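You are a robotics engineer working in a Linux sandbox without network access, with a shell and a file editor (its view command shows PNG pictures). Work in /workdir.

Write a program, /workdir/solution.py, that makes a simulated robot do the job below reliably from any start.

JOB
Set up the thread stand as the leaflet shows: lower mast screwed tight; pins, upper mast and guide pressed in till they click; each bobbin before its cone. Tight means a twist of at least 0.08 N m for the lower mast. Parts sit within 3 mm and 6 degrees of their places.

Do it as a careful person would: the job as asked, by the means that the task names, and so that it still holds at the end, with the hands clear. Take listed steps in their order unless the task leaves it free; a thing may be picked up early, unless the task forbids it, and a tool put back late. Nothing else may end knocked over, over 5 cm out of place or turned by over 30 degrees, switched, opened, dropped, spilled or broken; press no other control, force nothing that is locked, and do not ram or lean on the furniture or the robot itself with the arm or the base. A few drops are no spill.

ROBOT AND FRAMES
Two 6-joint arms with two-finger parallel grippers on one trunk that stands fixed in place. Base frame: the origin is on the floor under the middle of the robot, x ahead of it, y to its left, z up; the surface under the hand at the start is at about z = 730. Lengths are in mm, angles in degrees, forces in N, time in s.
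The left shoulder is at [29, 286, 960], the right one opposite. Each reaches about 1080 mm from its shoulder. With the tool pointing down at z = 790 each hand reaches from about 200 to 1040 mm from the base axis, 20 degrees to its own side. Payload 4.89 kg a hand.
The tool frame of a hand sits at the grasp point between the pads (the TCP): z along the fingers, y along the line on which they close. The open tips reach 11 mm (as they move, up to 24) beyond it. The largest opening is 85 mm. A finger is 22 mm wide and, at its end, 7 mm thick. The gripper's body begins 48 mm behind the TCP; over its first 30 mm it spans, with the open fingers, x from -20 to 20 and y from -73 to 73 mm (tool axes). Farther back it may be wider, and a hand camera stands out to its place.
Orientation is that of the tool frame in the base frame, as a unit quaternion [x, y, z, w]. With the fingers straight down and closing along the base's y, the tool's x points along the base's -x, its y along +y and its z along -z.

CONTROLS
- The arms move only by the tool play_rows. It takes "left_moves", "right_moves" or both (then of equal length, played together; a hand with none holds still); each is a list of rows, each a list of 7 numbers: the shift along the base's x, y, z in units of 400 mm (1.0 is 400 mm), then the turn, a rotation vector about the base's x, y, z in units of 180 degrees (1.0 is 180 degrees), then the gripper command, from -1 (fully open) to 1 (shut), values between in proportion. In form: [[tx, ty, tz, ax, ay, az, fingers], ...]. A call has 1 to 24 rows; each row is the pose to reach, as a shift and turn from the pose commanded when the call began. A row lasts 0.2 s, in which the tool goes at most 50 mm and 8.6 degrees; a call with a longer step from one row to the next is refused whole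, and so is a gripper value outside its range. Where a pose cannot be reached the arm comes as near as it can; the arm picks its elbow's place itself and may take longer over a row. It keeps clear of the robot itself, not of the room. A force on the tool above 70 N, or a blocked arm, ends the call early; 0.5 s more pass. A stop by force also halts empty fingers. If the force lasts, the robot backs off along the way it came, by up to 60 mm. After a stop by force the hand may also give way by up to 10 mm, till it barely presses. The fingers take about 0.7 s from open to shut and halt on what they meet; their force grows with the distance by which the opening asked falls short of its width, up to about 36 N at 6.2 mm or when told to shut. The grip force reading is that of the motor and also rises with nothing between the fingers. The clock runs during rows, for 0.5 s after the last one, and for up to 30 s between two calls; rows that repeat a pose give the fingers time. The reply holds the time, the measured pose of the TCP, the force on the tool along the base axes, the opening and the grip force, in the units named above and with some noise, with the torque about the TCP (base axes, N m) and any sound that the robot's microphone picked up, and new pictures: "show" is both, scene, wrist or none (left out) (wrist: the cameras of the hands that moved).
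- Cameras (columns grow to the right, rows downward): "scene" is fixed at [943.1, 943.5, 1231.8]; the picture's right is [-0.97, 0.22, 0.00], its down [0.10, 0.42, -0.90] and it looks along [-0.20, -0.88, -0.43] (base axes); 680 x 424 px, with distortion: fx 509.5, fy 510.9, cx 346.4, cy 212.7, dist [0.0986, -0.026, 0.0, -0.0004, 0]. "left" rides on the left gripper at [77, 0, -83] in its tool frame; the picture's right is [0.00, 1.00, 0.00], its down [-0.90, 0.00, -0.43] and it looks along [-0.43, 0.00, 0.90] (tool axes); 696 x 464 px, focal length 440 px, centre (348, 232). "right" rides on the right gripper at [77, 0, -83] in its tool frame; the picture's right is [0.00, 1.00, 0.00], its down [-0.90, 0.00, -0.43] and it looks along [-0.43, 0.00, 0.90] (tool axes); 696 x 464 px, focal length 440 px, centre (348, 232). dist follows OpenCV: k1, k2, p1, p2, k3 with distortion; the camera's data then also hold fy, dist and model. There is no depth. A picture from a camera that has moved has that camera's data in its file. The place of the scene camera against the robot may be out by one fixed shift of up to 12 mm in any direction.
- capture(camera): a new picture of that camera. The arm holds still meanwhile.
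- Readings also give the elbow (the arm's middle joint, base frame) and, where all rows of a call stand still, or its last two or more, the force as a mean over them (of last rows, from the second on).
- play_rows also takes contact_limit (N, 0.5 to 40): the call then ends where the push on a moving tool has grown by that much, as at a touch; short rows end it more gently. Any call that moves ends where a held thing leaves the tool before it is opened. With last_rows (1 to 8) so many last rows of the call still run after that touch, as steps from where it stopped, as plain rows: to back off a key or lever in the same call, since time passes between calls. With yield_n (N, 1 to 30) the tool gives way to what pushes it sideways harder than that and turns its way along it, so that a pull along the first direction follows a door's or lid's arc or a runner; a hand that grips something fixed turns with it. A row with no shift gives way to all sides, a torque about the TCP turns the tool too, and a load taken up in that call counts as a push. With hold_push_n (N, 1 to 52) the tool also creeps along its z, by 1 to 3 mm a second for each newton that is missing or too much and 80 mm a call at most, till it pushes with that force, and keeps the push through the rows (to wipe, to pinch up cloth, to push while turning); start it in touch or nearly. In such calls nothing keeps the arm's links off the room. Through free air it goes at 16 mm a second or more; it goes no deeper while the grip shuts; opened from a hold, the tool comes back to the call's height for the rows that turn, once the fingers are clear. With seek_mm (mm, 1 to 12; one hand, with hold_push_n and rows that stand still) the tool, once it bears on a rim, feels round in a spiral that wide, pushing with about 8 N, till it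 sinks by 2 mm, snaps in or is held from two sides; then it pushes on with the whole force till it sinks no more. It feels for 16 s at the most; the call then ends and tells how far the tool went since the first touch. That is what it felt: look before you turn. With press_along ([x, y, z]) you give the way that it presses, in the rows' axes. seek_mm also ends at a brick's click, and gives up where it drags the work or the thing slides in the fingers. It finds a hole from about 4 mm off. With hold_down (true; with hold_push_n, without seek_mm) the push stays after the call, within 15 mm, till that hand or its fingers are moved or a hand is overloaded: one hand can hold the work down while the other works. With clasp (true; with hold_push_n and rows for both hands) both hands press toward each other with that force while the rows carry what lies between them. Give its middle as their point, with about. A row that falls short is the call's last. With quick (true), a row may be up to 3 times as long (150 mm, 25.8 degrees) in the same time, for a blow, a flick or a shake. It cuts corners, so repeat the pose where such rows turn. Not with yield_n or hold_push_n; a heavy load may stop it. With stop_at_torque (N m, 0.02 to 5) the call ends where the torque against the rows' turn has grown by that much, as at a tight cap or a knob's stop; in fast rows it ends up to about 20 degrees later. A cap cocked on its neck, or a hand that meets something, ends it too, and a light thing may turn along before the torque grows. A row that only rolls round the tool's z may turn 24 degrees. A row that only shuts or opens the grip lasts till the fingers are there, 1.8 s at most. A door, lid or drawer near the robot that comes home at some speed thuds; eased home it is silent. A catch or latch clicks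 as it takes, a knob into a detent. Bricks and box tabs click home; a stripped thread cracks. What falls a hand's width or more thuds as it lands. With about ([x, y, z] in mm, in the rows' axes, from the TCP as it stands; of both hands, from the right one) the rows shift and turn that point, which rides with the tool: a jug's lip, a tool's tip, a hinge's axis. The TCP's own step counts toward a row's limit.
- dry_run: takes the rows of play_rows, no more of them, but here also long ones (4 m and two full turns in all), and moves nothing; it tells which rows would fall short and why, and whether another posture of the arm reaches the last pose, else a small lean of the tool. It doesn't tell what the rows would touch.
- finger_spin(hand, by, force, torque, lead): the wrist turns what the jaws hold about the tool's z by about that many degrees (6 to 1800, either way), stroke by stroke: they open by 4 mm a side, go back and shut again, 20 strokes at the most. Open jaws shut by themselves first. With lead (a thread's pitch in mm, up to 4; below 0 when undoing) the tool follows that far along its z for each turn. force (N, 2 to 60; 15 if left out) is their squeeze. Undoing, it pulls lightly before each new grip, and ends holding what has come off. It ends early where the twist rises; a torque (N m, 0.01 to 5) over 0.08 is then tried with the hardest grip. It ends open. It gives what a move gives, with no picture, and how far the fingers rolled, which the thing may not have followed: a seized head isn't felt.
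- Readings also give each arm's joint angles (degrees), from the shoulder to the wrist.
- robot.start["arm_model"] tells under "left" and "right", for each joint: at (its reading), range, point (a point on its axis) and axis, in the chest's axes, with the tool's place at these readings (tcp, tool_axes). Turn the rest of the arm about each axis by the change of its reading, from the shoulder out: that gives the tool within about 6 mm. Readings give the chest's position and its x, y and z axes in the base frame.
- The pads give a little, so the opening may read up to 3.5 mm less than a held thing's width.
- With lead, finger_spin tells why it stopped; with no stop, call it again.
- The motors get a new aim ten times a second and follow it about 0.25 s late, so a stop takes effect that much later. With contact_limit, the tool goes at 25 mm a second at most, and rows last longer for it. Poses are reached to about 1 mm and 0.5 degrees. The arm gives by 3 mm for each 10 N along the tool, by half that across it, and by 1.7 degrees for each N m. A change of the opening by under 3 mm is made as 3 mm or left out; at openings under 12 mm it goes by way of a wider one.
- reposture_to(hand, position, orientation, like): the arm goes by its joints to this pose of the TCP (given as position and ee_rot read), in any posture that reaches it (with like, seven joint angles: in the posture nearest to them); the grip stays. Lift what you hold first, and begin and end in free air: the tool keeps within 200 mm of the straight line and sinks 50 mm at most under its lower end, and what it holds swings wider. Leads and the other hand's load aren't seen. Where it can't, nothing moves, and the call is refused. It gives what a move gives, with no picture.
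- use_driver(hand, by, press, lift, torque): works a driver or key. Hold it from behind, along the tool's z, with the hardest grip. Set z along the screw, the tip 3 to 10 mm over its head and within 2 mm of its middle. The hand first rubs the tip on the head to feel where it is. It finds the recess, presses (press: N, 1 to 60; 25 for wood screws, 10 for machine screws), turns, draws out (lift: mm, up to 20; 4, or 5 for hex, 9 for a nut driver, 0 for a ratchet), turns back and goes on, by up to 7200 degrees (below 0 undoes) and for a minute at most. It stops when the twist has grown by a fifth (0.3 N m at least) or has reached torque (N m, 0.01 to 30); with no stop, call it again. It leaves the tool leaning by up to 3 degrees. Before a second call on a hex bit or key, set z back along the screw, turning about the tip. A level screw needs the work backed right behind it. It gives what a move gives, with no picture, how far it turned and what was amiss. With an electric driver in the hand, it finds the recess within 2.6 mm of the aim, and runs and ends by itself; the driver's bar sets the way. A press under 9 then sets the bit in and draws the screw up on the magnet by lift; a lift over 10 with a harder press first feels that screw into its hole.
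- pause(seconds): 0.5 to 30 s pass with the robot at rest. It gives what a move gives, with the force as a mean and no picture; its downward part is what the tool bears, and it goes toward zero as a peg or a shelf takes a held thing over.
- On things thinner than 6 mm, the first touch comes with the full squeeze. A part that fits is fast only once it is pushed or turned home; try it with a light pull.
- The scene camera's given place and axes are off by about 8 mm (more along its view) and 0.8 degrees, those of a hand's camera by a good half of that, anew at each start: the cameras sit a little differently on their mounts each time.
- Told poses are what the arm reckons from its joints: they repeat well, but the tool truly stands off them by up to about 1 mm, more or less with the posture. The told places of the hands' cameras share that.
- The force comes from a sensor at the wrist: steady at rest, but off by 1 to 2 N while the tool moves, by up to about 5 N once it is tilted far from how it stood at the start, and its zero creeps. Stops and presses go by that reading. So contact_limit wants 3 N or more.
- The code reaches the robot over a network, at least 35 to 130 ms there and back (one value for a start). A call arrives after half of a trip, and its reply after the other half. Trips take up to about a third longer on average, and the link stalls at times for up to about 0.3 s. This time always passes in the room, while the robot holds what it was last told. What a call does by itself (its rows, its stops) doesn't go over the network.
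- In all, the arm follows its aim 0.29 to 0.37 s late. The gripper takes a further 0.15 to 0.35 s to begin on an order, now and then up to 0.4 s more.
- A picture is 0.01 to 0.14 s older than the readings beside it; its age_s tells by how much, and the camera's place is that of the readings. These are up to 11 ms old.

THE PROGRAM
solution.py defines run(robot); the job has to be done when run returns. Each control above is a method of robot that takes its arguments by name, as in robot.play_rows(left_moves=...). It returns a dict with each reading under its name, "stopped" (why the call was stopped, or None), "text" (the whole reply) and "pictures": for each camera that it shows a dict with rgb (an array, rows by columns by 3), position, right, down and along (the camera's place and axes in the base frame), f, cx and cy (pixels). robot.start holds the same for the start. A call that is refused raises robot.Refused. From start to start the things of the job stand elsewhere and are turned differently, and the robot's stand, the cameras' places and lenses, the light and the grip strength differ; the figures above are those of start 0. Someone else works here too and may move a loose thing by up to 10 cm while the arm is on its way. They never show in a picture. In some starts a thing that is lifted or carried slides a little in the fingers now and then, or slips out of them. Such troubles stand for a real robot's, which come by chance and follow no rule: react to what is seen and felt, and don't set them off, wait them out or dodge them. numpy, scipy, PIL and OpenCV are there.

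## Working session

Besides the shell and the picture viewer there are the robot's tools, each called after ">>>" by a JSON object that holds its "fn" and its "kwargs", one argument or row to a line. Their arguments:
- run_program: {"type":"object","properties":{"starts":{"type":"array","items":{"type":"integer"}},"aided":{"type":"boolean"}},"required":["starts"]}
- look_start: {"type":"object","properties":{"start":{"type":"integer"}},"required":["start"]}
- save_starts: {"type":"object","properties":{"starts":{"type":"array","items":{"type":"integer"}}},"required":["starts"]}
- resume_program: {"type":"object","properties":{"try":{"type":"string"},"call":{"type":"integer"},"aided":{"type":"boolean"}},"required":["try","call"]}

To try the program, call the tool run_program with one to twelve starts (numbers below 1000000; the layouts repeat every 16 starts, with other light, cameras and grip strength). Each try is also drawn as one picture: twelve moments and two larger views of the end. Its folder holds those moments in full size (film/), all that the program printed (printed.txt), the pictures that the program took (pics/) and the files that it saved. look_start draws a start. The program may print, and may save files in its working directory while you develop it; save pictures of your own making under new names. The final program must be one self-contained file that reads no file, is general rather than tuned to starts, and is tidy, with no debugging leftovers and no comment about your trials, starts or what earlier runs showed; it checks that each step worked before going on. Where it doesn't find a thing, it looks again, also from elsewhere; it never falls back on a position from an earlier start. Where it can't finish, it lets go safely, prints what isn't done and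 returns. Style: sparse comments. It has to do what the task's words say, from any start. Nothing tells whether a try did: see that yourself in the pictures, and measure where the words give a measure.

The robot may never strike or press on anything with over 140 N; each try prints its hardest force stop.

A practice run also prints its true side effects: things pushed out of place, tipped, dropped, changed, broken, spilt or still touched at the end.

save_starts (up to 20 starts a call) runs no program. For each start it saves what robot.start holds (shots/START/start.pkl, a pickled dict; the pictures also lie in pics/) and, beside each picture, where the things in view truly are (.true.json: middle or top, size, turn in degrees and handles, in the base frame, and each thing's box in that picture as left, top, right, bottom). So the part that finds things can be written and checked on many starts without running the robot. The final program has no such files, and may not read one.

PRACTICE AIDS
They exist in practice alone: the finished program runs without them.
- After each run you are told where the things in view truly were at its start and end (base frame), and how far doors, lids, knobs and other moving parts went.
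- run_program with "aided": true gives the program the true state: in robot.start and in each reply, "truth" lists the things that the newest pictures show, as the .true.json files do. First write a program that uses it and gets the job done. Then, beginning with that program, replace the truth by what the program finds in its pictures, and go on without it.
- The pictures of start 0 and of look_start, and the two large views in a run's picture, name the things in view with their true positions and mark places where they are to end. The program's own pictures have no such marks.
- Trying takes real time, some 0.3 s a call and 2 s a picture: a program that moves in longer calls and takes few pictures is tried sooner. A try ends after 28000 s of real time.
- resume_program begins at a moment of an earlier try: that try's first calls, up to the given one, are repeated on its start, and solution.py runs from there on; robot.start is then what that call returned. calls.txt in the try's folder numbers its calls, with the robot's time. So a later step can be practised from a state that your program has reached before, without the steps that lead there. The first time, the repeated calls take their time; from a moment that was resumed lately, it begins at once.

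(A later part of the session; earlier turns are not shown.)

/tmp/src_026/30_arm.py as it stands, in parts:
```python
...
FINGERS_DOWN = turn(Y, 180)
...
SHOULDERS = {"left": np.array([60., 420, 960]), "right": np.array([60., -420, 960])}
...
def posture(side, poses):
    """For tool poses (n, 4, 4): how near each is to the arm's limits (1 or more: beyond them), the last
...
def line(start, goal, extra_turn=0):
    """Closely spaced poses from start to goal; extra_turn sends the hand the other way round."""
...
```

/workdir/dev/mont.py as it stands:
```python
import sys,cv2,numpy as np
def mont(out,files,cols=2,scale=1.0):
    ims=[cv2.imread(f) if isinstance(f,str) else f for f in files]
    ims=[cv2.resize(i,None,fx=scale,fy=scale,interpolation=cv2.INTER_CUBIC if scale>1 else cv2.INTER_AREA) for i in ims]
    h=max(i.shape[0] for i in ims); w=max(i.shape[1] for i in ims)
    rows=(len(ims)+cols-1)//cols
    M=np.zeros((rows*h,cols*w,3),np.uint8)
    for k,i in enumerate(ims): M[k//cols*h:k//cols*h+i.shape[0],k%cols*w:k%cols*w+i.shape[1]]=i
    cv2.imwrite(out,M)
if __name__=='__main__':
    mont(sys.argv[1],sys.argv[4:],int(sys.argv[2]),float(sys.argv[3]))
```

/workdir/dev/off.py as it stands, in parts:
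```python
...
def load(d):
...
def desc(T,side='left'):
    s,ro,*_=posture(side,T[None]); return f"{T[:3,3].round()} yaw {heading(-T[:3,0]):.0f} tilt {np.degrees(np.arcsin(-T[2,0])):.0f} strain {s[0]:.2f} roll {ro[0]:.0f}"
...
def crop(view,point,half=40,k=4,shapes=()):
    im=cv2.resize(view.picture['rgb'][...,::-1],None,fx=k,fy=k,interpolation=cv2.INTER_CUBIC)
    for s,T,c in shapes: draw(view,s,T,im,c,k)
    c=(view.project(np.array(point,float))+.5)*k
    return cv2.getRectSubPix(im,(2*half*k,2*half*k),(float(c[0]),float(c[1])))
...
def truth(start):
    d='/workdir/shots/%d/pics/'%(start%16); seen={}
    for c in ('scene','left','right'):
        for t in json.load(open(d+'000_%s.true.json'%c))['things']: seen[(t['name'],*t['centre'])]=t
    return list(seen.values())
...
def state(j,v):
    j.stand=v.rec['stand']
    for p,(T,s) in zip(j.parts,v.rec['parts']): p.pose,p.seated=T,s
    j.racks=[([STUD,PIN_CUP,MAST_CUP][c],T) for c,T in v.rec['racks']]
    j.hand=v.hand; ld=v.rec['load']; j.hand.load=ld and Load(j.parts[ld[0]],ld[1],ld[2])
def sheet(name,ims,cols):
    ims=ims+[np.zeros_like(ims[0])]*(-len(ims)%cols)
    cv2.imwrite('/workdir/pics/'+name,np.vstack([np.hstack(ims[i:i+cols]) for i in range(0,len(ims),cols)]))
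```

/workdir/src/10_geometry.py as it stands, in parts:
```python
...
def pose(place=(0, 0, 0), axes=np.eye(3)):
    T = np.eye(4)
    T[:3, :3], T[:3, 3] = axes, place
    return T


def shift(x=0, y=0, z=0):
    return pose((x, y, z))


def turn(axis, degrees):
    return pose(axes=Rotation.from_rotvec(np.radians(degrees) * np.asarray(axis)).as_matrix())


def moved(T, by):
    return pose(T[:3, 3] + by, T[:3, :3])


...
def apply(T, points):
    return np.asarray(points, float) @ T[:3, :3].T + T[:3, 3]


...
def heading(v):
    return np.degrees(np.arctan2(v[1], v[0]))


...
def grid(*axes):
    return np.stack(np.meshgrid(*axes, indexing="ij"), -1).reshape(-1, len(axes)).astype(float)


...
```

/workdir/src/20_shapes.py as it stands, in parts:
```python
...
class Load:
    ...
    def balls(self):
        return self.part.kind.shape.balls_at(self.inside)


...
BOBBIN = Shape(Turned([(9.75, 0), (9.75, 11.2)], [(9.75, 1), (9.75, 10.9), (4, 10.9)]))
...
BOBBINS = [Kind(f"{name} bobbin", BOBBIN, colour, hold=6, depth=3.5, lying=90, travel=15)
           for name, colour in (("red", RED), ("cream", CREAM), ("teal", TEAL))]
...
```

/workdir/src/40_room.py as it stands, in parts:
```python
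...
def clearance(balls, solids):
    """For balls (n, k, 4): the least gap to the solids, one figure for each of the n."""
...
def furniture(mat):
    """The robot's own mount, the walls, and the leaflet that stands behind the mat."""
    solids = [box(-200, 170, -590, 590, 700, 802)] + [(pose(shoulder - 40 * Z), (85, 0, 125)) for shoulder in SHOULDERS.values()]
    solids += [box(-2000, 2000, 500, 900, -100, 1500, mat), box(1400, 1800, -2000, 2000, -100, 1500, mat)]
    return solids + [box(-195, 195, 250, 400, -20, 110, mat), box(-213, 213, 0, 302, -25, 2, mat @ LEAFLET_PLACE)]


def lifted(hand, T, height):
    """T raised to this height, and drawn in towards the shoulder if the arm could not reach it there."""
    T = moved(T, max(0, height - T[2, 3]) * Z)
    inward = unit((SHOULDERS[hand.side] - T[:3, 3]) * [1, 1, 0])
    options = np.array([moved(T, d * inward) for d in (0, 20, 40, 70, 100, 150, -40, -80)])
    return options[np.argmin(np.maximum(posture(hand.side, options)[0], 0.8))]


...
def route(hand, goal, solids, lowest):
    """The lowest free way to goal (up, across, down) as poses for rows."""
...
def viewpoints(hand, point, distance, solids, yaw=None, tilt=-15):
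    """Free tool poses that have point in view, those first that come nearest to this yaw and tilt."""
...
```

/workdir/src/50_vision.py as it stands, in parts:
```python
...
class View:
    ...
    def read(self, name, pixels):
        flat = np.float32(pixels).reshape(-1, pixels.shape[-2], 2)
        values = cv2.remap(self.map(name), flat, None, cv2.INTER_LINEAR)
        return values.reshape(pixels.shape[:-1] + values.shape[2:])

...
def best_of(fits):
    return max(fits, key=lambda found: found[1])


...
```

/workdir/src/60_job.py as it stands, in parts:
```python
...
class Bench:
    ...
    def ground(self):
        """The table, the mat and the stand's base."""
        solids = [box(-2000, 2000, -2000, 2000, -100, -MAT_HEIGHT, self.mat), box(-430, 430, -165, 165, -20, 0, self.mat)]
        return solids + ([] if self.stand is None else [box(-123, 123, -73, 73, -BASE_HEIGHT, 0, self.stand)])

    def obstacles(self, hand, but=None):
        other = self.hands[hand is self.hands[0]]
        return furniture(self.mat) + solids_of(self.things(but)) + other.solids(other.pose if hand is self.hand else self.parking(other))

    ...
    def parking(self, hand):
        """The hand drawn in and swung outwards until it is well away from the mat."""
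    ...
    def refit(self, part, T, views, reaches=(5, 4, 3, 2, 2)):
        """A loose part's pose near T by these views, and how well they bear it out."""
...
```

```bash
cd /workdir; cat dev/off.py; tail -5 runs/030_start99/calls.txt | cut -c1-400; ls runs/030_start99
```

```text
import sys,glob,pickle,json,os,time
sys.path.insert(0,'/workdir/dev')
from mont import mont
exec(compile(''.join(open(f).read() for f in sorted(glob.glob('/workdir/src/*.py'))),'sol','exec'))
np.set_printoptions(precision=2,suppress=True,linewidth=170)
class Rb: pass
def load(d):
    r=pickle.load(open(d+'/rec.pkl','rb')); rb=Rb(); rb.start=r['start']; j=Job(rb); j.mat=r['mat']; j.stand=r['stand']; H={h.side:h for h in j.hands}
    for h in j.hands: h.mount=r['mounts'][h.side]
    V=[]
    for v in r['views']:
        H[v['side']].opening=v['opening']; w=View(v['picture'],H[v['side']]); w.rec=v; V.append(w)
    last=[o for n,k,o in r['log'] if 'left_position' in o][-1]
    for h in j.hands: h.note(last)
    return j,V,r
def desc(T,side='left'):
    s,ro,*_=posture(side,T[None]); return f"{T[:3,3].round()} yaw {heading(-T[:3,0]):.0f} tilt {np.degrees(np.arcsin(-T[2,0])):.0f} strain {s[0]:.2f} roll {ro[0]:.0f}"
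def draw(view,shape,T,im=None,col=(0,0,255),k=1):
    if im is None: im=cv2.resize(view.picture['rgb'][...,::-1],None,fx=k,fy=k,interpolation=cv2.INTER_CUBIC)
    p,_=shape.outline(apply(inv(T),view.camera[:3,3])); px=(view.project(apply(T,p))+.5)*k-.5
    for x,y in px: cv2.circle(im,(int(round(x)),int(round(y))),1 if k>1 else 0,col,-1)
    return im
def crop(view,point,half=40,k=4,shapes=()):
    im=cv2.resize(view.picture['rgb'][...,::-1],None,fx=k,fy=k,interpolation=cv2.INTER_CUBIC)
    for s,T,c in shapes: draw(view,s,T,im,c,k)
    c=(view.project(np.array(point,float))+.5)*k
    return cv2.getRectSubPix(im,(2*half*k,2*half*k),(float(c[0]),float(c[1])))
def recal(j,V):
    h=V[0].hand
    j.stand,_=fit(BASE_GILDING,j.stand,V,(10,10,5,.05,.05,2),(4,3,2,2),hand=h)
    j.mat=j.stand@shift(0,25,-16)
def truth(start):
    d='/workdir/shots/%d/pics/'%(start%16); seen={}
    for c in ('scene','left','right'):
        for t in json.load(open(d+'000_%s.true.json'%c))['things']: seen[(t['name'],*t['centre'])]=t
    return list(seen.values())
RECS=[d for d in sorted(glob.glob('/workdir/runs/010*'))+sorted(glob.glob('/workdir/runs/008*')) if '47' not in d]
def num(d): return int(d.split('start')[-1])
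def ladder(v,T,r,zs,point,half=39,k=8,rings=()):
    im=cv2.resize(v.picture['rgb'][...,::-1],None,fx=k,fy=k,interpolation=cv2.INTER_CUBIC)
    eye=apply(inv(T),v.camera[:3,3]); near=unit(eye*[1,1,0])
    for z in zs:
        x,y=(v.project(apply(T,z*Z+r*near))+.5)*k-.5
        cv2.circle(im,(int(x),int(y)),2,(0,0,255),-1); cv2.putText(im,str(z),(int(x)+8,int(y)+4),0,.4,(0,255,0),1)
    for rr,z in rings:
        for x,y in (v.project(apply(T,z*Z+rr*SPINS[:,:3,0]))+.5)*k-.5: cv2.circle(im,(int(x),int(y)),1,(255,255,0),-1)
    c=(v.project(np.array(point,float))+.5)*k
    return cv2.getRectSubPix(im,(2*half*k,2*half*k),(float(c[0]),float(c[1])))
def state(j,v):
    j.stand=v.rec['stand']
    for p,(T,s) in zip(j.parts,v.rec['parts']): p.pose,p.seated=T,s
    j.racks=[([STUD,PIN_CUP,MAST_CUP][c],T) for c,T in v.rec['racks']]
    j.hand=v.hand; ld=v.rec['load']; j.hand.load=ld and Load(j.parts[ld[0]],ld[1],ld[2])
def sheet(name,ims,cols):
    ims=ims+[np.zeros_like(ims[0])]*(-len(ims)%cols)
    cv2.imwrite('/workdir/pics/'+name,np.vstack([np.hstack(ims[i:i+cols]) for i in range(0,len(ims),cols)]))
207 525.7 s play_rows
208 527.0 s play_rows
209 528.1 s play_rows
210 529.4 s play_rows
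211 530.6 s play_rows
calls.txt
film
film.png
pics
printed.txt
rec.pkl
solution.py
```

```bash
cd /workdir; cat dev/sum.py; python3 dev/sum.py runs/030_start113 runs/030_start105 | cut -c1-260
```

```text
import sys,re
for d in sys.argv[1:]:
    t=open(d+'/printed.txt').read(); print('==',d)
    f=lambda p:[float(x) for x in re.findall(p,t)]
    g=lambda x:('%g'%x).replace('0.','.',1) if 0<abs(x)<1 else '%g'%x
    for name,p in (('close',r'close (\d\S+)'),('hand',r' hand (\d\S+)'),('stand',r'stand (\d\S+)'),('lean',r'lean (\d\S+)'),('seat',r' seat (\d\S+)')):
        x=sorted(f(p)); print(' ',name,' '.join(map(g,x[:4])),'..',g(x[len(x)//2]) if x else '',end=';')
    print()
    N=lambda s:sum(float(x)**2 for x in s.split()[:2])**.5
    print('  leans',' '.join(g(round(N(s),1)) for s in re.findall(r'lean \S+ \[(.*?)\]',t)),' seats',' '.join(g(round(N(s),1)) for s in re.findall(r' seat \d\S+ \[(.*?)\]',t)))
    print('  sunk',' | '.join(' '.join(re.findall(r'sunk (\S+)',l)) for l in t.splitlines() if 'sunk' in l))
    print('  left',' '.join(map(g,f(r' left (-?\d+\.\d)'))))
    print('  tilt',' '.join(a[0]+b for a,b in re.findall(r'(left|right) cost \S+ tilt (\S+)',t)),' grip',sorted(set(re.findall(r'(\d+)N',t))),'t',re.findall(r'OK t (\d+)',t)[-1:])
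    for l in t.splitlines():
        if re.search(r'SLID',l): print('   ',re.search(r'\[v\d+ c\d+\] hand [^S]*SLID',l).group(0))
        if re.search(r'PRESS|!!|: |spot|Error|real |calib|Not done',l): print('   ',l[-250:])
== runs/030_start113
  close .78 .79 .8 .81 .. .87;  hand .48 .56 .76 .76 .. .85;  stand .63 .9 .91 .93 .. .97;  lean .79 .81 .85 .86 .. .88;  seat .73 .74 .77 .8 .. .87;
  leans .7 1.5 1.2 1.6 1.8 2.8 1.5 .9 2.5 .6  seats .3 .9 2 1.6 .2 .4 1.1 .5 1 1.2 .4 1.1 .3 .6 .7 .3 .6 .7
  sunk 7.6 | 5.9 | 5.9 | 5.8 | 7.5 | 8.2 | 8.3 | 7.3 | 8.1 | 8.8 | 7.9 | 8.3 | 7.7 | 0.9 7.5 | 1.1 1.5 1.2 -0.6 1.3 -0.5 0.3 7.8 | 8.1 | 7.6 | 8.1
  left 4.1 6.1 -.2 6.1 -3.4 6.2 -.7 .6 -0 1 .3 .7 .2 .8 .7 .4 .7 -0 .6 .4 11.4 -3.5 3.9 -6.8
  tilt l0 l0 l0 l0 l30 l20 l30 l30 l0 l10 l0 l0 l0 l0 l40 l-50 l-50 l40 l0 l10 l10 l60 l10 l0 l0 l0  grip ['40', '41'] t ['1288']
    calib left 14 0.94 [424.9 554.9 754.8] -90.01
    cone holder: dropped on purpose
     [v41 c149] [v42 c151] [v43 c153]  spot cone holder 0.91 [-267.   60.   16.] 0
     [v57 c216]  !! 217 stopped in row 6 (left hand): the held thing left the tool; the commanded pose is now the measured one
    teal cone: it slipped out of the fingers
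     [v58 c220] [v59 c222] [v60 c224]  spot teal cone 0.9 [-193.   47.   60.] 0
    cap: the fingers didn't close on it
     [v74 c282] [v75 c284] [v76 c286] [v77 c288] [v78 c290] [v79 c292] [v80 c294] [v81 c296] [v82 c298] [v83 c300] [v84 c302]  spot cap 0.75 [  64. -177.    6.] 25
    cap: the fingers didn't close on it
     [v86 c311] [v87 c313] [v88 c315] [v89 c317] [v90 c319] [v91 c321] [v92 c323] [v93 c325] [v94 c327] [v95 c329] [v96 c331]  spot cap 0.69 [  64. -177.    7.] 25
    cap: the fingers didn't close on it
    99 c342] [v100 c344] [v101 c346] [v102 c348] [v103 c350] [v104 c352] [v105 c354] [v106 c356] [v107 c358] [v108 c360] [v109 c362] [v110 c364] [v111 c366] [v112 c368] [v113 c370] [v114 c372] [v115 c374] [v116 c376]  spot cap 0.63 [  64. -177.    7.] 25
    cap: dropped on purpose
     [v119 c390] [v120 c392] [v121 c394]  spot cap 0.86 [-200.  -49.   11.] 0
    cream bobbin: dropped on purpose
     [v132 c441] [v133 c443] [v134 c445]  spot cream bobbin 0.9 [-278.  -20.   10.] 90
    [v137 c455] hand 0.56 0.73 [-0.5 -0.1 -0.4] -1.0 SLID
    [v148 c514] hand 0.48 0.71 [-0.6  0.2 16.2] -8.1 SLID
    .3 -0.1]  sunk 8.1 [ 0.1 -0. ]  left 3.9 [0.0, -1.5, -1.6] [v154 c536] hand 0.76 0.76 [-0.   0.  -0.1] -0.1   square -0.0  push left -6.8 False [-0.7, -2.0, 19.2]  PRESS 28 True [0.0, -2.5, 3.3] -12.0 [v155 c545] seat 0.82 [ 0.2 -0.7  0. ]  OK t 1288
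    real 2340 s, cpu 171 s
== runs/030_start105
  close .68 .77 .77 .79 .. .9;  hand .71 .73 .76 .77 .. .82;  stand 0 .68 .9 .9 .. .96;  lean .8 .8 .83 .83 .. .88;  seat .7 .72 .73 .78 .. .85;
  leans .9 1.1 .9 2.8 1.8 2.3 2.2 1.6 2.9 .7  seats .4 2.2 1.7 .4 1.3 .4 1 .5 .6 .9 .4 .4 1.2 .5 .4 .3 .5 .6
  sunk 8.4 | 5.4 | 5.9 | 1.1 5.9 | 8.3 | 7.8 | 7.8 | 8.1 | 7.7 | 8.2 | 8.1 | 8.4 | 8.9 | 1.4 7.7 | 1.8 1.5 1.5 1.0 7.4 | 7.4 | 8.1 | 7.8
  left 4.4 6.6 .1 6.1 .2 6.1 -0 .7 .7 0 .5 .4 .4 -.2 .5 .5 .4 .3 -.2 10.9 -.4 4.2 -1
  tilt l10 l30 l30 l40 l30 l30 l30 l-30 l0 l0 l10 l0 l0 l0 l75 l-10 l10 l10 l10 l10 l0  grip ['34', '35'] t ['938']
    calib left 14 0.95 [743.8  87.4 753.8] -133.69
    cone holder: dropped on purpose
     [v41 c150] [v42 c152] [v43 c154]  spot cone holder 0.87 [205.  34.  17.] 0
    cap: dropped on purpose
     [v70 c267] [v71 c269] [v72 c271]  spot cap 0.97 [-229.   85.   10.] 109
    cap: there is no way to take it
    teal bobbin: dropped on purpose
     [v92 c354] [v93 c356] [v94 c358]  spot teal bobbin 0.89 [-305.  -70.    6.] 0
    real 1902 s, cpu 119 s
```

```bash
cd /workdir; cat > /tmp/a.py <<'E'
exec(open('/workdir/dev/off.py').read())
j,V,r=load('runs/030_start99')
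state(j,V[-1]); h=j.hand; h.load=None; h.fingers=42
print(desc(h.pose,h.side)); print(h.pose.round(2))
last=r['log'][-1][2]; print(last['left_joint angles'] if 'left_joint angles' in last else last.keys())
for n,k,o in r['log'][-12:]:
    print(n,o.get('stopped'),o.get('left_position'),o.get('left_joint angles'))
solids=j.ground()+j.obstacles(h)
print('gap',clearance(h.balls(h.pose[None]),solids))
goals=viewpoints(h,apply(j.mat,[200,0,0]),330,j.obstacles(h),tilt=-28)[:4]
for g in goals:
    print(desc(g))
    try: print(len(route(h,g,solids,j.mat[2,3]+170)))
    except Lost as e: print(e)
for H in (900,950,1000,1100):
    a=lifted(h,h.aim,H); p=line(h.aim,a); s,ro,*_=posture('left',p); print(H,s.round(2),ro.round()[[0,-1]],clearance(h.balls(p),solids).round())
E
python3 /tmp/a.py
```

```text
[ 489. -199.  817.] yaw 155 tilt -42 strain 0.47 roll -134
[[   0.67    0.04    0.74  488.6 ]
 [  -0.32   -0.89    0.34 -199.  ]
 [   0.67   -0.46   -0.58  816.9 ]
 [   0.      0.      0.      1.  ]]
[60.0, 54.0, 0.0, 78.6, 140.1, 144.0, -133.8]
play_rows None [489.1, -197.8, 841.5] [59.9, 51.6, 0.0, 79.0, 138.8, 143.8, -134.0]
play_rows None [488.3, -198.9, 816.8] [60.0, 54.0, 0.0, 78.6, 140.1, 144.0, -133.8]
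play_rows None [488.2, -199.0, 833.7] [60.0, 52.4, 0.0, 78.7, 138.6, 143.9, -133.8]
play_rows None [488.3, -199.0, 816.6] [60.0, 54.0, 0.0, 78.6, 140.1, 144.0, -133.8]
play_rows None [488.7, -199.1, 836.6] [60.0, 52.2, 0.0, 78.7, 138.4, 143.9, -133.8]
play_rows None [488.0, -198.1, 817.4] [60.0, 53.8, 0.0, 78.8, 140.2, 144.0, -133.8]
play_rows None [487.9, -198.1, 837.7] [60.0, 52.0, 0.0, 78.9, 138.4, 143.9, -133.8]
play_rows None [489.1, -198.5, 816.9] [60.0, 53.9, 0.0, 78.7, 140.2, 144.0, -133.9]
play_rows None [489.0, -198.9, 838.9] [59.9, 52.0, 0.0, 78.7, 138.3, 143.9, -133.9]
play_rows None [487.9, -197.8, 816.3] [60.0, 53.9, 0.0, 78.9, 140.4, 144.0, -133.8]
play_rows None [488.3, -197.9, 836.8] [60.0, 52.0, 0.0, 78.9, 138.5, 143.9, -133.9]
play_rows None [488.6, -199.0, 816.9] [60.0, 54.0, 0.0, 78.6, 140.1, 144.0, -133.8]
gap [25.52]
[ 496. -123.  955.] yaw -180 tilt -28 strain 0.00 roll -137
12
[ 499. -143.  955.] yaw -165 tilt -28 strain 0.00 roll -118
12
[ 507. -162.  955.] yaw -150 tilt -28 strain 0.00 roll -100
13
[ 519. -178.  955.] yaw -135 tilt -28 strain 0.00 roll -83
15
900 [0.47 0.47 0.47 0.47 0.47 0.47 0.47 0.47 0.47 0.47] [-134. -134.] [26. 25. 25. 25. 25. 25. 24. 24. 24. 24.]
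950 [0.47 0.47 0.47 0.47 0.47 0.47 0.47 0.47 0.47 0.47 0.47 0.47 0.47 0.47 0.47] [-134. -134.] [26. 25. 25. 25. 25. 24. 24. 24. 24. 24. 25. 25. 25. 25. 25.]
1000 [0.47 0.47 0.47 0.47 0.47 0.47 0.47 0.47 0.47 0.47 0.47 0.47 0.47 0.47 0.47 0.47 0.47 0.47 0.47 0.47] [-134. -134.] [26. 25. 25. 25. 25. 24. 24. 24. 24. 24. 25. 25. 25. 25. 26. 26. 26. 27. 27. 28.]
1100 [0.47 0.47 0.47 0.47 0.47 0.47 0.47 0.47 0.47 0.47 0.47 0.47 0.47 0.47 0.47 0.47 0.47 0.47 0.47 0.47 0.47 0.47 0.47 0.47 0.47 0.47 0.47 0.47 0.47 0.47] [-134. -134.] [26. 25. 25. 25. 25. 24. 24. 24. 24. 24. 25. 25. 25. 25. 26. 26. 26. 27. 27. 28. 28. 29. 28. 27. 26. 25. 24. 23. 23. 22.]
```

```bash
cd /workdir; cat > /tmp/a.py <<'E'
exec(open('/workdir/dev/off.py').read())
j,V,r=load('runs/030_start99')
print(len(r['log']))
for i,(n,k,o) in list(enumerate(r['log']))[183:194]:
    print(i+1,n,o.get('stopped'),o.get('left_position'),o.get('left_joint angles'),o.get('left_ft_force'),len(k.get('left_moves',[])))
    t=o.get('text','')
    print('    ',[l[:400] for l in t.splitlines() if not l.startswith(('left_','right_','chest','time'))])
E
python3 /tmp/a.py
```

```text
211
184 capture None None None None 0
     ['taken']
185 play_rows None [488.0, -198.1, 816.6] [59.9, 53.7, 0.0, 79.1, 141.0, 143.6, -134.2] [1.3, -1.8, 1.7] 23
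     ["left joints allow a turn about the tool's z of: [40.0, -310.0]"]
186 play_rows None [488.0, -198.1, 816.6] [59.9, 53.7, 0.0, 79.1, 141.0, 143.6, -134.2] [1.2, -1.8, 1.9] 1
     ["left joints allow a turn about the tool's z of: [40.0, -310.0]"]
187 play_rows None [488.0, -198.1, 816.6] [59.9, 53.7, 0.0, 79.1, 141.0, 143.6, -134.2] [1.2, -1.7, 1.6] 2
     ["left joints allow a turn about the tool's z of: [40.0, -310.0]"]
188 play_rows None [488.0, -198.4, 838.3] [59.9, 51.7, 0.0, 79.2, 139.1, 143.5, -134.2] [1.4, -1.7, 0.8] 13
     ['left hand out of reach, approached as far as the arm can: row 2 (row 2: the arm would meet the other arm; short by 24.0 mm and 0.0 degrees)', "left joints allow a turn about the tool's z of: [40.0, -310.0]"]
189 play_rows None [488.8, -198.1, 817.0] [60.0, 54.0, 0.0, 78.9, 140.7, 144.2, -134.2] [1.3, -1.6, 1.6] 2
     ["left joints allow a turn about the tool's z of: [40.0, -310.0]"]
190 play_rows None [488.8, -198.0, 836.3] [60.0, 52.2, 0.0, 78.9, 139.0, 144.2, -134.3] [0.9, -2.0, 1.1] 13
     ['left hand out of reach, approached as far as the arm can: row 2 (row 2: the arm would meet the other arm; short by 27.0 mm and 0.0 degrees)', "left joints allow a turn about the tool's z of: [40.0, -310.0]"]
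191 play_rows None [488.2, -199.4, 816.5] [60.0, 53.9, 0.0, 78.4, 139.7, 143.7, -133.2] [1.4, -1.6, 1.9] 2
     ["left joints allow a turn about the tool's z of: [40.0, -300.0]"]
192 play_rows None [488.2, -199.5, 834.4] [60.0, 52.3, 0.0, 78.5, 138.2, 143.6, -133.3] [1.2, -1.9, 1.0] 13
     ['left hand out of reach, approached as far as the arm can: row 2 (row 2: the arm would meet the other arm; short by 28.0 mm and 0.0 degrees)', "left joints allow a turn about the tool's z of: [40.0, -300.0]"]
193 play_rows None [488.8, -198.2, 816.9] [60.0, 53.9, 0.0, 78.7, 140.3, 144.0, -133.9] [1.5, -1.8, 1.5] 2
     ["left joints allow a turn about the tool's z of: [40.0, -310.0]"]
194 play_rows None [488.8, -198.1, 836.0] [60.0, 52.2, 0.0, 78.8, 138.6, 144.0, -133.9] [1.2, -2.0, 1.1] 14
     ['left hand out of reach, approached as far as the arm can: row 2 (row 2: the arm would meet the other arm; short by 27.0 mm and 0.0 degrees)', "left joints allow a turn about the tool's z of: [40.0, -310.0]"]
```

```bash
cd /workdir; cat > /tmp/a.py <<'E'
exec(open('/workdir/dev/off.py').read())
for d in ('runs/030_start99','runs/030_start113'):
    j,V,r=load(d)
    state(j,V[-1]); h=j.hand; h.load=None; h.fingers=42
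    print(d,j.mat[:3,3].round(),heading(j.mat[:3,0]))
    for hand in j.hands:
        side = 1 if hand.side == "left" else -1
        print(hand.side,'now',hand.pose[:3,3].round(),'parking',j.parking(hand)[:3,3].round())
        for swing in range(-15,136,15):
            goal = shift(*SHOULDERS[hand.side]) @ turn(Z, side * swing) @ shift(400, 0, 170) @ FINGERS_DOWN
            x, y, _ = apply(inv(j.mat), goal[:3, 3])
            print('  ',swing,goal[:3,3].round(),round(np.hypot(max(abs(x) - 450, 0), max(abs(y - 50) - 230, 0))),'strain %.2f'%posture(hand.side,goal[None])[0][0],
               'furn',clearance(hand.balls(goal[None],85),furniture(j.mat)).round(), 'gap', clearance(h.balls(h.pose[None]),hand.solids(goal)).round() if hand is not h else '')
    o=j.hands[1]
    if '99' in d:
        for s in o.solids(o.pose): print(s[0][:3,3].round(),s[1],clearance(h.balls(moved(h.pose,20*Z)[None]),[s]).round())
E
python3 /tmp/a.py
```

```text
runs/030_start99 [713.  20. 738.] -134.0920636380481
left now [ 489. -199.  817.] parking [ 446.  524. 1130.]
   -15 [ 446.  316. 1130.] 217 strain 0.00 furn [60.] gap 
   0 [ 460.  420. 1130.] 279 strain 0.00 furn [60.] gap 
   15 [ 446.  524. 1130.] 361 strain 0.00 furn [60.] gap 
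   30 [ 406.  620. 1130.] 457 strain 0.00 furn [60.] gap 
   45 [ 343.  703. 1130.] 560 strain 0.00 furn [60.] gap 
   60 [ 260.  766. 1130.] 664 strain 0.00 furn [60.] gap 
   75 [ 164.  806. 1130.] 761 strain 0.00 furn [60.] gap 
   90 [  60.  820. 1130.] 845 strain 0.00 furn [60.] gap 
   105 [ -44.  806. 1130.] 910 strain 0.00 furn [60.] gap 
   120 [-140.  766. 1130.] 951 strain 0.00 furn [60.] gap 
   135 [-223.  703. 1130.] 967 strain 0.00 furn [60.] gap 
right now [ 342. -703. 1130.] parking [ 260. -766. 1130.]
   -15 [ 446. -316. 1130.] 0 strain 0.00 furn [60.] gap [60.]
   0 [ 460. -420. 1130.] 42 strain 0.00 furn [60.] gap [52.]
   15 [ 446. -524. 1130.] 126 strain 0.00 furn [60.] gap [41.]
   30 [ 406. -620. 1130.] 223 strain 0.00 furn [60.] gap [29.]
   45 [ 343. -703. 1130.] 327 strain 0.00 furn [60.] gap [26.]
   60 [ 260. -766. 1130.] 430 strain 0.00 furn [60.] gap [32.]
   75 [ 164. -806. 1130.] 526 strain 0.00 furn [60.] gap [49.]
   90 [  60. -820. 1130.] 608 strain 0.00 furn [60.] gap [60.]
   105 [ -44. -806. 1130.] 670 strain 0.00 furn [60.] gap [60.]
   120 [-140. -766. 1130.] 708 strain 0.00 furn [60.] gap [60.]
   135 [-223. -703. 1130.] 720 strain 0.00 furn [60.] gap [60.]
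[ 156. -310. 1164.] (75, 0, 287.5) [25.]
[ 348. -697. 1198.] (np.float64(36.0), 0, np.float64(36.0)) [60.]
[ 348. -697. 1216.] (np.float64(36.0), 0, np.float64(36.0)) [60.]
[ 360. -685. 1198.] (np.float64(36.0), 0, np.float64(36.0)) [60.]
[ 360. -685. 1216.] (np.float64(36.0), 0, np.float64(36.0)) [60.]
[ 337. -708. 1198.] (np.float64(36.0), 0, np.float64(36.0)) [60.]
[ 337. -708. 1216.] (np.float64(36.0), 0, np.float64(36.0)) [60.]
[ 325. -720. 1198.] (np.float64(36.0), 0, np.float64(36.0)) [60.]
[ 325. -720. 1216.] (np.float64(36.0), 0, np.float64(36.0)) [60.]
[ 342. -702. 1260.] (np.float64(57.0), 0, np.float64(57.0)) [60.]
[ 342. -702. 1285.] (np.float64(57.0), 0, np.float64(57.0)) [60.]
[ 342. -702. 1315.] (np.float64(57.0), 0, np.float64(57.0)) [60.]
[ 342. -702. 1345.] (np.float64(57.0), 0, np.float64(57.0)) [60.]
[ 282. -642. 1227.] (np.float64(36.0), 0, np.float64(36.0)) [60.]
[ 342. -702. 1372.] (np.float64(67.0), 0, np.float64(67.0)) [60.]
[ 355. -729. 1372.] (np.float64(67.0), 0, np.float64(67.0)) [60.]
[ 299. -612. 1372.] (np.float64(67.0), 0, np.float64(67.0)) [60.]
[ 237. -641. 1372.] (np.float64(67.0), 0, np.float64(67.0)) [60.]
[ 178. -669. 1372.] (np.float64(67.0), 0, np.float64(67.0)) [60.]
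[ 151. -682. 1372.] (np.float64(67.0), 0, np.float64(67.0)) [60.]
[ 145. -598. 1371.] (np.float64(67.0), 0, np.float64(67.0)) [60.]
[ 111. -528. 1371.] (np.float64(67.0), 0, np.float64(67.0)) [60.]
[  77. -457. 1370.] (np.float64(67.0), 0, np.float64(67.0)) [60.]
runs/030_start113 [450. 556. 739.] -89.76579890217545
left now [-141.  766. 1130.] parking [-140.  766. 1130.]
   -15 [ 446.  316. 1130.] 0 strain 0.00 furn [60.] gap 
   0 [ 460.  420. 1130.] 0 strain 0.00 furn [60.] gap 
   15 [ 446.  524. 1130.] 0 strain 0.00 furn [60.] gap 
   30 [ 406.  620. 1130.] 0 strain 0.00 furn [60.] gap 
   45 [ 343.  703. 1130.] 0 strain 0.00 furn [60.] gap 
   60 [ 260.  766. 1130.] 9 strain 0.00 furn [60.] gap 
   75 [ 164.  806. 1130.] 106 strain 0.00 furn [60.] gap 
   90 [  60.  820. 1130.] 209 strain 0.00 furn [60.] gap 
   105 [ -44.  806. 1130.] 313 strain 0.00 furn [60.] gap 
   120 [-140.  766. 1130.] 409 strain 0.00 furn [60.] gap 
   135 [-223.  703. 1130.] 492 strain 0.00 furn [60.] gap 
right now [ 446. -316. 1130.] parking [ 446. -316. 1130.]
   -15 [ 446. -316. 1130.] 422 strain 0.00 furn [60.] gap [60.]
   0 [ 460. -420. 1130.] 526 strain 0.00 furn [60.] gap [60.]
   15 [ 446. -524. 1130.] 629 strain 0.00 furn [60.] gap [60.]
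   30 [ 406. -620. 1130.] 725 strain 0.00 furn [60.] gap [60.]
   45 [ 343. -703. 1130.] 808 strain 0.00 furn [60.] gap [60.]
   60 [ 260. -766. 1130.] 871 strain 0.00 furn [-3.] gap [60.]
   75 [ 164. -806. 1130.] 918 strain 0.00 furn [-43.] gap [60.]
   90 [  60. -820. 1130.] 949 strain 0.00 furn [-54.] gap [60.]
   105 [ -44. -806. 1130.] 964 strain 0.00 furn [-37.] gap [60.]
   120 [-140. -766. 1130.] 964 strain 0.00 furn [9.] gap [60.]
   135 [-223. -703. 1130.] 947 strain 0.00 furn [60.] gap [60.]
```

```bash
cd /workdir; grep -n "cap" runs/030_start113/printed.txt | cut -c1-330 | head -60
```

```text
35:plan cap left cost 0 tilt 0 tip 6.0 [v65 c243] close 0.84 [-0.2  0.2 -0.1] 0.0 grip 16.8/16.8 41N
37:plan cap left cost 0 tilt 0 tip 6.0 [v69 c259] close 0.86 [-0.1  0.  -0.2] 0.0 grip 16.8/16.8 40N
39:plan cap left cost 0 tilt 40 tip 8.1 [v73 c275] close 0.87 [-0.6 -0.  -0.3] 1.0 grip 26.9/16.8 41N
40:cap: the fingers didn't close on it
41: [v74 c282] [v75 c284] [v76 c286] [v77 c288] [v78 c290] [v79 c292] [v80 c294] [v81 c296] [v82 c298] [v83 c300] [v84 c302]  spot cap 0.75 [  64. -177.    6.] 25
42:plan cap left cost 0 tilt -50 tip 9.2 [v85 c304] close 0.79 [ 0.3 -0.2  0.1] 1.5 grip 26.9/16.8 41N
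43:cap: the fingers didn't close on it
44: [v86 c311] [v87 c313] [v88 c315] [v89 c317] [v90 c319] [v91 c321] [v92 c323] [v93 c325] [v94 c327] [v95 c329] [v96 c331]  spot cap 0.69 [  64. -177.    7.] 25
45:plan cap left cost 0 tilt -50 tip 9.2 [v97 c333] close 0.86 [-0.  -0.5  0.2] 0.8 grip 27.2/16.8 41N
46:cap: the fingers didn't close on it
47: [v98 c340] [v99 c342] [v100 c344] [v101 c346] [v102 c348] [v103 c350] [v104 c352] [v105 c354] [v106 c356] [v107 c358] [v108 c360] [v109 c362] [v110 c364] [v111 c366] [v112 c368] [v113 c370] [v114 c372] [v115 c374] [v116 c376]  spot cap 0.63 [  64. -177.    7.] 25
48:plan cap left cost 0 tilt 40 tip 11.2 [v117 c379] close 0.90 [-0.1 -0.1  0. ] 0.8 grip 16.8/16.8 40N
49: [v118 c384] DROP cap [-211.  -48.    0.]
50:cap: dropped on purpose
51: [v119 c390] [v120 c392] [v121 c394]  spot cap 0.86 [-200.  -49.   11.] 0
52:plan cap left cost 0 tilt 0 tip 6.0 [v122 c397] close 0.87 [-0.1 -0.2 -0. ] 0.0 grip 16.8/16.8 41N
```

```bash
cd /workdir; python3 - <<'E'
exec(open('/workdir/dev/off.py').read())
for t in truth(1):
    if 'cap' in t['name']: print(t)
E
for d in runs/*start1 runs/*start49 runs/*start65 runs/*start81; do echo $d; grep "plan cap" $d/printed.txt | cut -c1-200; done
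```

```text
{'name': 'spool cap', 'centre': [607.0, 220.0, 749.0], 'size': [27.0, 28.0, 21.0], 'yaw': 115.0, 'tilt': 0, 'foot_top_z': [739.0, 760.0], 'box': [494, 238, 521, 266]}
{'name': 'spool cap', 'centre': [343.0, 709.0, 749.0], 'size': [27.0, 28.0, 21.0], 'yaw': -110.0, 'tilt': 0, 'foot_top_z': [739.0, 760.0]}
{'name': 'spool cap', 'centre': [274.0, 489.0, 746.0], 'size': [27.0, 28.0, 21.0], 'yaw': -98.0, 'tilt': 27, 'foot_top_z': [729.0, 762.0]}
runs/008_start1
runs/009_start1
runs/015_start1
plan cap left cost 0.5 tilt 0 tip 6.0 [v51 c267] close 0.83 [-0.2  0.1  0. ] 0.0 grip 16.7/16.8 34N
plan cap left cost 0.5 tilt 0 tip 6.0 [v54 c283] close 0.82 [-0.3 -0.4  0.2] 0.0 grip 16.7/16.8 34N
runs/017_start49
runs/026_start65
runs/027_start81
plan cap left cost 0.6 tilt 0 tip 6.0 [v59 c227] close 0.84 [ 0.1 -0.4 -0.1] 0.0 grip 16.8/16.8 43N
plan cap left cost 0.6 tilt 0 tip 6.0 [v63 c242] close 0.81 [-0.1  0.   0.1] 0.0 grip 16.8/16.8 43N
plan cap left cost 4.5 tilt 40 tip 12.8 [v67 c260] close 0.84 [-0.6 -0.8 -0.1] 1.6 grip 16.8/16.8 43N
```

```bash
cd /workdir; python3 dev/sum.py runs/030_start96 runs/030_start106 runs/030_start110 | cut -c1-230; grep -h -o "plan [a-z]* bobbin [a-z]* cost 0 tilt \S* tip \S* \[v[0-9]* c[0-9]*\] close 0.[456][0-9]" runs/02[6-9]*/printed.txt runs/030*/printed.txt -H 2>/dev/null; grep -o "plan [a-z]* bobbin [a-z]* cost 0 tilt \S* tip \S* \[v[0-9]* c[0-9]*\] close 0.[456][0-9]" runs/02[6-9]*/printed.txt runs/030*/printed.txt
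```

```text
== runs/030_start96
  close .59 .71 .76 .76 .. .87;  hand .72 .72 .74 .76 .. .79;  stand 0 0 .88 .9 .. .97;  lean .78 .8 .82 .82 .. .85;  seat .69 .75 .77 .79 .. .85;
  leans 1.5 .2 2 1.3 .5 2.4 1.5 .6 2.7 .9  seats .8 2 .3 .7 .2 .5 .6 .6 .9 .6 .4 .5 .5 .4 .3 .3 .5 1
  sunk 7.8 | 5.4 | 6.1 | 1.4 6.2 | 8.4 | 7.5 | 7.6 | 7.9 | 7.9 | 7.8 | 8.5 | 8.1 | 7.8 | 8.4 | 8.0 | 7.9 | 7.4 | 7.9
  left 4.6 6.6 .3 5.9 -.4 5.8 -.3 .5 .4 .5 .8 .8 .4 .2 .6 .1 .3 .2 .4 .2 11.6 -2.1 4.1 -2.3
  tilt l0 l20 l30 l40 l30 l30 l30 l60 l0 l0 l10 l0 l0 l0 l75 l10 l10 l10 l50 l10 l0 l0  grip ['37', '38'] t ['985']
    calib left 14 0.95 [724.3 123.2 754.4] -135.04
    cone holder: dropped on purpose
     [v41 c151] [v42 c153] [v43 c155] [v44 c157] [v45 c159] [v46 c161] [v47 c163] [v48 c165] [v49 c167] [v50 c169] [v51 c171]  spot cone holder 0.69 [288. -61.  18.] 109
    cap: dropped on purpose
     [v80 c289] [v81 c291] [v82 c293] [v83 c295] [v84 c297] [v85 c299] [v86 c301] [v87 c303] [v88 c305] [v89 c307] [v90 c309]  spot cap 0.94 [275. -70.  11.] 109
    [v93 c319] hand 0.76 0.87 [-0.2  0.4  0.2] -2.3 SLID
    teal bobbin: dropped on purpose
     [v107 c373] [v108 c375] [v109 c377]  spot teal bobbin 0.9 [-264.   51.   10.] 90
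    real 1847 s, cpu 122 s
== runs/030_start106
  close .55 .74 .78 .8 .. .87;  hand .74 .76 .77 .78 .. .82;  stand .65 .68 .83 .87 .. .95;  lean .78 .81 .85 .85 .. .85;  seat .72 .77 .78 .78 .. .84;
  leans .5 .4 .9 .4 .4 1.3 .3 .3 1.2 .1  seats .2 1.1 .7 .3 1.1 .6 1.5 .4 .3 .8 .4 .9 1.4 1.1 .6 .5 .2 .3
  sunk 8.0 | 5.6 | 1.1 1.7 1.1 1.0 1.1 -0.2 0.7 -0.1 -0.1 -0.2 -0.3 -0.1 -0.2 -0.3 0.0 -0.2 | 5.8 | 6.1 | 7.8 | 8.0 | 8.3 | 8.3 | 7.7 | 8.6 | 8.0 | 8.0 | 7.5 | 1.5 8.3 | 1.8 7.3 | 1.3 8.1 | 8.2 | 7.8
  left 3.7 6.4 -.2 6.2 -.2 5.9 -.4 .6 .5 .8 .5 .7 .3 -.1 .3 .9 .3 .5 .1 10.8 -3.2 4.2 -7.9
  tilt l0 l20 l30 l40 l30 l30 l30 l30 l30 l20 l20 l10 l0 l0 l0 l10 l10 l10 l10 l0 l0  grip ['30', '37', '38'] t ['959']
    calib left 14 0.95 [725.4 124.  754.4] -134.96
    2 -2.8]  sunk 0.7 [0.3 0.8]  sunk -0.1 [-1.4 -1.2]  sunk -0.1 [ 2.8 -1.2]  sunk -0.2 [-1.6  1.9]  sunk -0.3 [ 0.5 -2.6]  sunk -0.1 [1.9 1.5]  sunk -0.2 [-3.1 -0.9]  sunk -0.3 [ 2.8 -1.9]  sunk 0.0 [0.2 1.9]  sunk -0.2 [-2.1 -1
    cone holder: the fingers didn't close on it
     [v33 c148] [v34 c150] [v35 c152]  spot cone holder 0.86 [-339.  -64.   17.] 0
    cone holder: dropped on purpose
     [v46 c197] [v47 c199] [v48 c201]  spot cone holder 0.86 [236.  85.  17.] 0
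    teal bobbin: dropped on purpose
     [v87 c364] [v88 c366] [v89 c368]  spot teal bobbin 0.85 [-227.  -91.    6.] 0
    .1  0. ]  sunk 7.8 [ 0.1 -0.3]  left 4.2 [-0.9, -1.0, -0.6] [v101 c417] hand 0.78 0.78 [-0.  -0.  -0.1] -0.1   square -0.1  push left -7.9 False [-0.4, -0.6, 16.7]  PRESS 28 True [-1.5, 0.2, 2.7] -12.0 [v102 c426] seat 0.81 [ 
    real 1897 s, cpu 104 s
== runs/030_start110
  close .62 .66 .73 .75 .. .83;  hand .36 .75 .75 .75 .. .83;  stand .9 .93 .94 .97 .. .98;  lean .8 .82 .83 .84 .. .88;  seat .74 .75 .78 .78 .. .85;
  leans 2 2 .6 .2 .4 3 .4 .5 1.4 .6  seats 1.2 2.5 2 1.2 .6 .7 1.2 .2 .6 .3 .5 1 1.1 .3 .3 .2 .7 .8
  sunk 8.0 | 5.5 | 5.7 | 5.9 | 7.2 | 7.8 | 8.1 | 8.2 | 7.3 | 7.9 | 7.6 | 7.5 | 8.0 | 8.0 | 1.2 1.1 8.0 | 7.8 | 8.5 | 7.9
  left 4.1 6.5 -4.3 6.3 -4.6 6.1 -5.4 .5 .8 .7 .6 .8 .5 .9 1.1 1 .9 -.5 .4 .1 10.5 -5.9 4.1 -2.3
  tilt l0 l0 l0 l-75 l0 l30 l20 l30 l30 l10 l0 l0 l0 l0 l10 l-75 l10 l10 l50 l10 l0 l0 l0  grip ['29', '36', '37'] t ['1042']
    calib left 14 0.96 [424.5 549.9 754.4] -90.06
     [v14 c32] [v15 c34] [v16 c36] [v17 c38] [v18 c40] [v19 c42] [v20 c44] [v21 c46]  spot pin 0.68 [-420.   52.    8.] 86
    pin: the fingers didn't close on it
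     [v36 c114] [v37 c116] [v38 c118]  spot pin 0.86 [-303.  117.   70.] 0
    cone holder: dropped on purpose
     [v53 c183] [v54 c185] [v55 c187]  spot cone holder 0.89 [261.  76.  16.] 0
      spot cap 0.8 [ 171. -112.   11.] 0
    cap: dropped on purpose
     [v82 c299] [v83 c301] [v84 c303]  spot cap 0.92 [-286.   20.   11.] 109
    cream bobbin: dropped on purpose
     [v95 c349] [v96 c351] [v97 c353]  spot cream bobbin 0.88 [-151.  -28.   10.] 90
    [v100 c362] hand 0.36 0.74 [2.3 0.5 2.1] 1.2 SLID
    real 1842 s, cpu 138 s
runs/030_start106/printed.txt:plan cream bobbin left cost 0 tilt 10 tip 4.5 [v81 c337] close 0.55
runs/030_start110/printed.txt:plan cream bobbin left cost 0 tilt 50 tip 5.0 [v98 c355] close 0.62
runs/030_start96/printed.txt:plan cream bobbin left cost 0 tilt 10 tip 4.5 [v101 c347] close 0.59
runs/030_start106/printed.txt:plan cream bobbin left cost 0 tilt 10 tip 4.5 [v81 c337] close 0.55
runs/030_start110/printed.txt:plan cream bobbin left cost 0 tilt 50 tip 5.0 [v98 c355] close 0.62
runs/030_start96/printed.txt:plan cream bobbin left cost 0 tilt 10 tip 4.5 [v101 c347] close 0.59
```

```bash
cd /workdir; sed -n 6,16p runs/030_start106/printed.txt | cut -c1-700; cat > /tmp/a.py <<'E'
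exec(open('/workdir/dev/off.py').read())
ims=[]
for d,vi in (('runs/030_start106',81),('runs/030_start110',98),('runs/030_start96',101)):
    j,V,r=load(d); v=V[vi]; state(j,v)
    p=next(p for p in j.parts if p.kind is BOBBINS[1])
    T,s=best_of(j.refit(p, moved(p.pose, by), [v], (10, 8, 6, 4, 3, 2)) for by in grid([-6,0,6],[-6,0,6],[0]))
    print(d,s,(T[:3,3]-p.pose[:3,3]))
    ims+=[crop(v,apply(T,[0,0,6]),50,4),crop(v,apply(T,[0,0,6]),50,4,[(BOBBIN,T,(0,0,255))])]
sheet('bob.png',ims[::2]+ims[1::2],3)
E
python3 /tmp/a.py
```

```text
  spin 930.0 None [763.5  85.2 851. ]
  spin 59.0 the twist at the wrist rose to the torque asked for [765.2  85.3 850.8]
 [v18 c54] seat 0.85 [ 0.2 -0.   0. ]  OK t 190
plan pin left cost 0 tilt 20 tip 102.6 [v19 c56] close 0.88 [ 0.5 -0.  -0.2] 0.0 grip 8.1/8.0 38N
 [v20 c61] [v21 c63] hand 0.82 0.82 [-0.2 -0.1 -0.2] 0.0   stand 0.99 [-0.1 -0.1 -0.1]  sunk 5.6 [0.  0.3]  left 6.4 [-0.5, 0.8, 4.5]  push left -0.2 True [-2.0, 1.3, 21.7] [v22 c70] seat 0.85 [0.9 0.6 0.1]  OK t 217
plan pin left cost 0 tilt 30 tip 103.3 [v23 c72] close 0.88 [ 0.3 -0.4 -0.1] 0.0 grip 8.1/8.0 38N
 [v24 c77] [v25 c79] hand 0.82 0.82 [-0.  -0.1 -0. ] -0.1   stand 0.91 [-0.2 -0.   0.1]  sunk 1.1 [-0.1 -0. ]  sunk 1.7 [-0.1 -0.1]  sunk 1.1 [-0.2 -0.7]  sunk 1.0 [0.9 0.2]  sunk 1.1 [-0.7 -0.2]  sunk -0.2 [ 1.2 -2.8]  sunk 0.7 [0.3 0.8]  sunk -0.1 [-1.4 -1.2]  sunk -0.1 [ 2.8 -1.2]  sunk -0.2 [-1.6  1.9]  sunk -0.3 [ 0.5 -2.6]  sunk -0.1 [1.9 1.5]  sunk -0.2 [-3.1 -0.9]  sunk -0.3 [ 2.8 -1.9]  sunk 0.0 [0.2 1.9]  sunk -0.2 [-2.1 -1.8]pin: it doesn't go in
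 [v26 c114] hand 0.82 0.82 [ 0.1  0.  -0.1] 0.2   stand 0.91 [ 0.4  0.1 -0.1]  sunk 5.8 [ 0.1 -0.5]  left 6.2 [0.1, 0.5, -2.1]  push left -0.2 True [-1.7, 1.5, 19.6] [v27 c121] seat 0.78 [0.2 0.7 0. ]  OK t 298
plan pin left cost 0 tilt 40 tip 104.3 [v28 c123] close 0.86 [ 0.3 -0.1 -0.1] 0.0 grip 8.1/8.0 38N
 [v29 c128] [v30 c131] hand 0.82 0.82 [-0.  -0.1  0. ] -0.1   stand 0.98 [0.1 0.1 0.1]  sunk 6.1 [ 0.2 -0.1]  left 5.9 [-0.2, 2.3, 5.6]  push left -0.4 True [-1.1, 2.2, 24.2] [v31 c138] seat 0.79 [-0.1  0.3  0. ]  OK t 332
plan cone holder left cost 0 tilt 30 tip 23.1 [v32 c141] close 0.82 [-0.1 -0.4 -0.1] 0.0 grip 0.0/26.4 30N
runs/030_start106 0.5512356824331601 [-0.19  0.12 -0.03]
runs/030_start110 0.6187882038033066 [-2.42  0.63 -0.02]
runs/030_start96 0.592409499603193 [ 0.6   0.51 -0.06]
```

View /workdir/pics/bob.png

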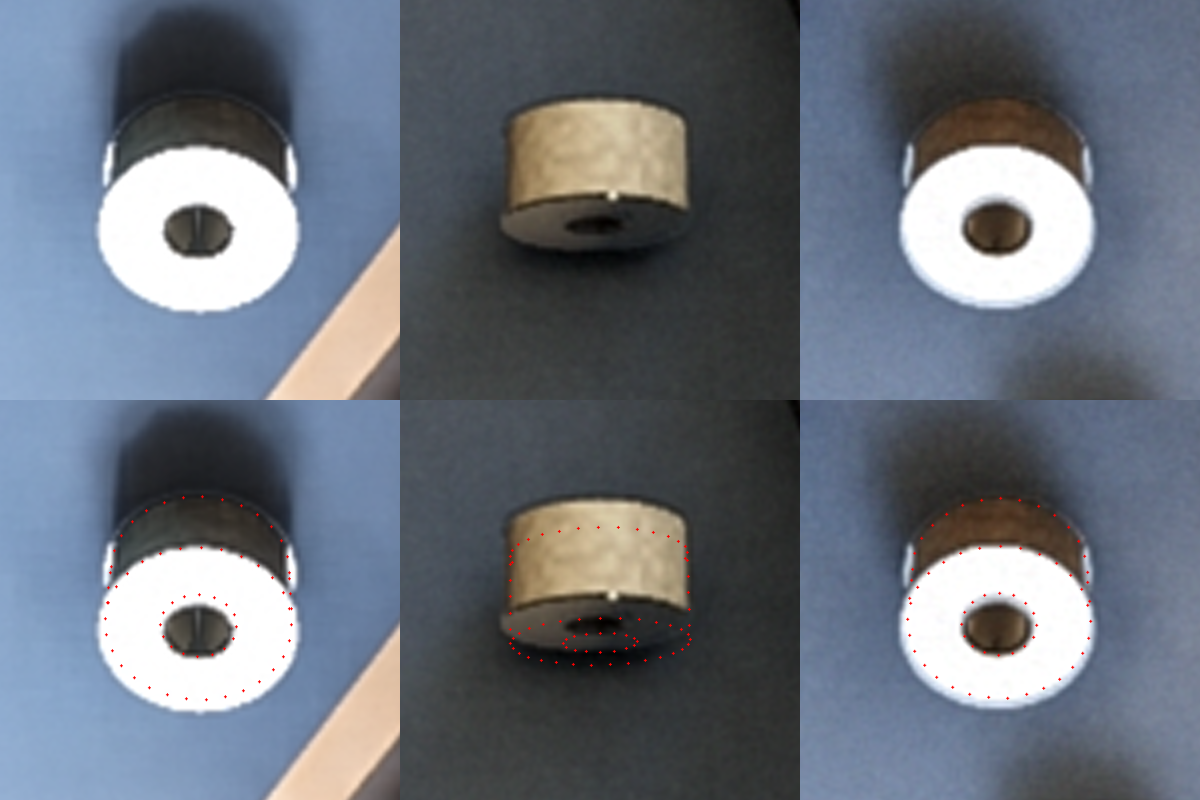

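```bash
cd /workdir; grep -l "left the tool" runs/*/printed.txt; cat > /tmp/a.py <<'E'
exec(open('/workdir/dev/off.py').read())
for d in sorted(glob.glob('runs/0[12][0-9]*')+glob.glob('runs/03*')):
    if not os.path.exists(d+'/rec.pkl'): continue
    if 'left the tool' not in open(d+'/printed.txt').read(): continue
    r=pickle.load(open(d+'/rec.pkl','rb')); L=r['log']
    for i,(n,k,o) in enumerate(L):
        if 'left the tool' in (o.get('stopped') or ''):
            print(d,i+1)
            g=max(m for m in range(i) if L[m][0]=='play_rows' and L[m][1].get('left_moves',[[0]*7])[0][6]<0.99)
            for m in range(g+1,i+1):
                o=L[m][2]
                if 'left_position' in o: print('    ',m+1,o['time_s'],o['left_position'],o['left_opening'],len(L[m][1].get('left_moves',[])),[l for l in o['text'].splitlines() if l.startswith('heard')])
E
python3 /tmp/a.py
```

```text
runs/011_start0/printed.txt
runs/026_start74/printed.txt
runs/030_start113/printed.txt
runs/030_start99/printed.txt
runs/011_start0 38
     35 73.1 [626.8, -166.1, 831.2] 14.0 1 []
     36 75.0 [626.6, -166.2, 863.3] 14.0 6 []
     38 77.4 [706.3, 5.3, 868.8] 0.0 13 []
runs/026_start74 217
     214 574.0 [446.4, -120.5, 768.7] 16.7 1 []
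     215 576.5 [446.5, -120.7, 798.7] 16.7 8 []
     217 582.1 [450.3, -120.9, 898.3] 0.0 24 ['heard: thud']
runs/030_start113 217
     214 585.0 [501.1, 745.7, 818.4] 41.7 1 []
     215 587.4 [500.9, 745.2, 847.9] 41.7 8 []
     217 591.4 [501.1, 745.6, 963.9] 13.7 23 []
runs/030_start99 141
     138 389.8 [856.5, 338.3, 781.8] 26.4 1 []
     139 392.2 [857.0, 338.7, 811.3] 25.2 8 []
     141 395.3 [786.9, 276.2, 860.6] 0.0 16 []
runs/030_start99 154
     153 421.5 [833.8, 318.4, 781.4] 25.6 1 []
     154 423.7 [833.5, 318.2, 811.2] 0.0 8 []
```

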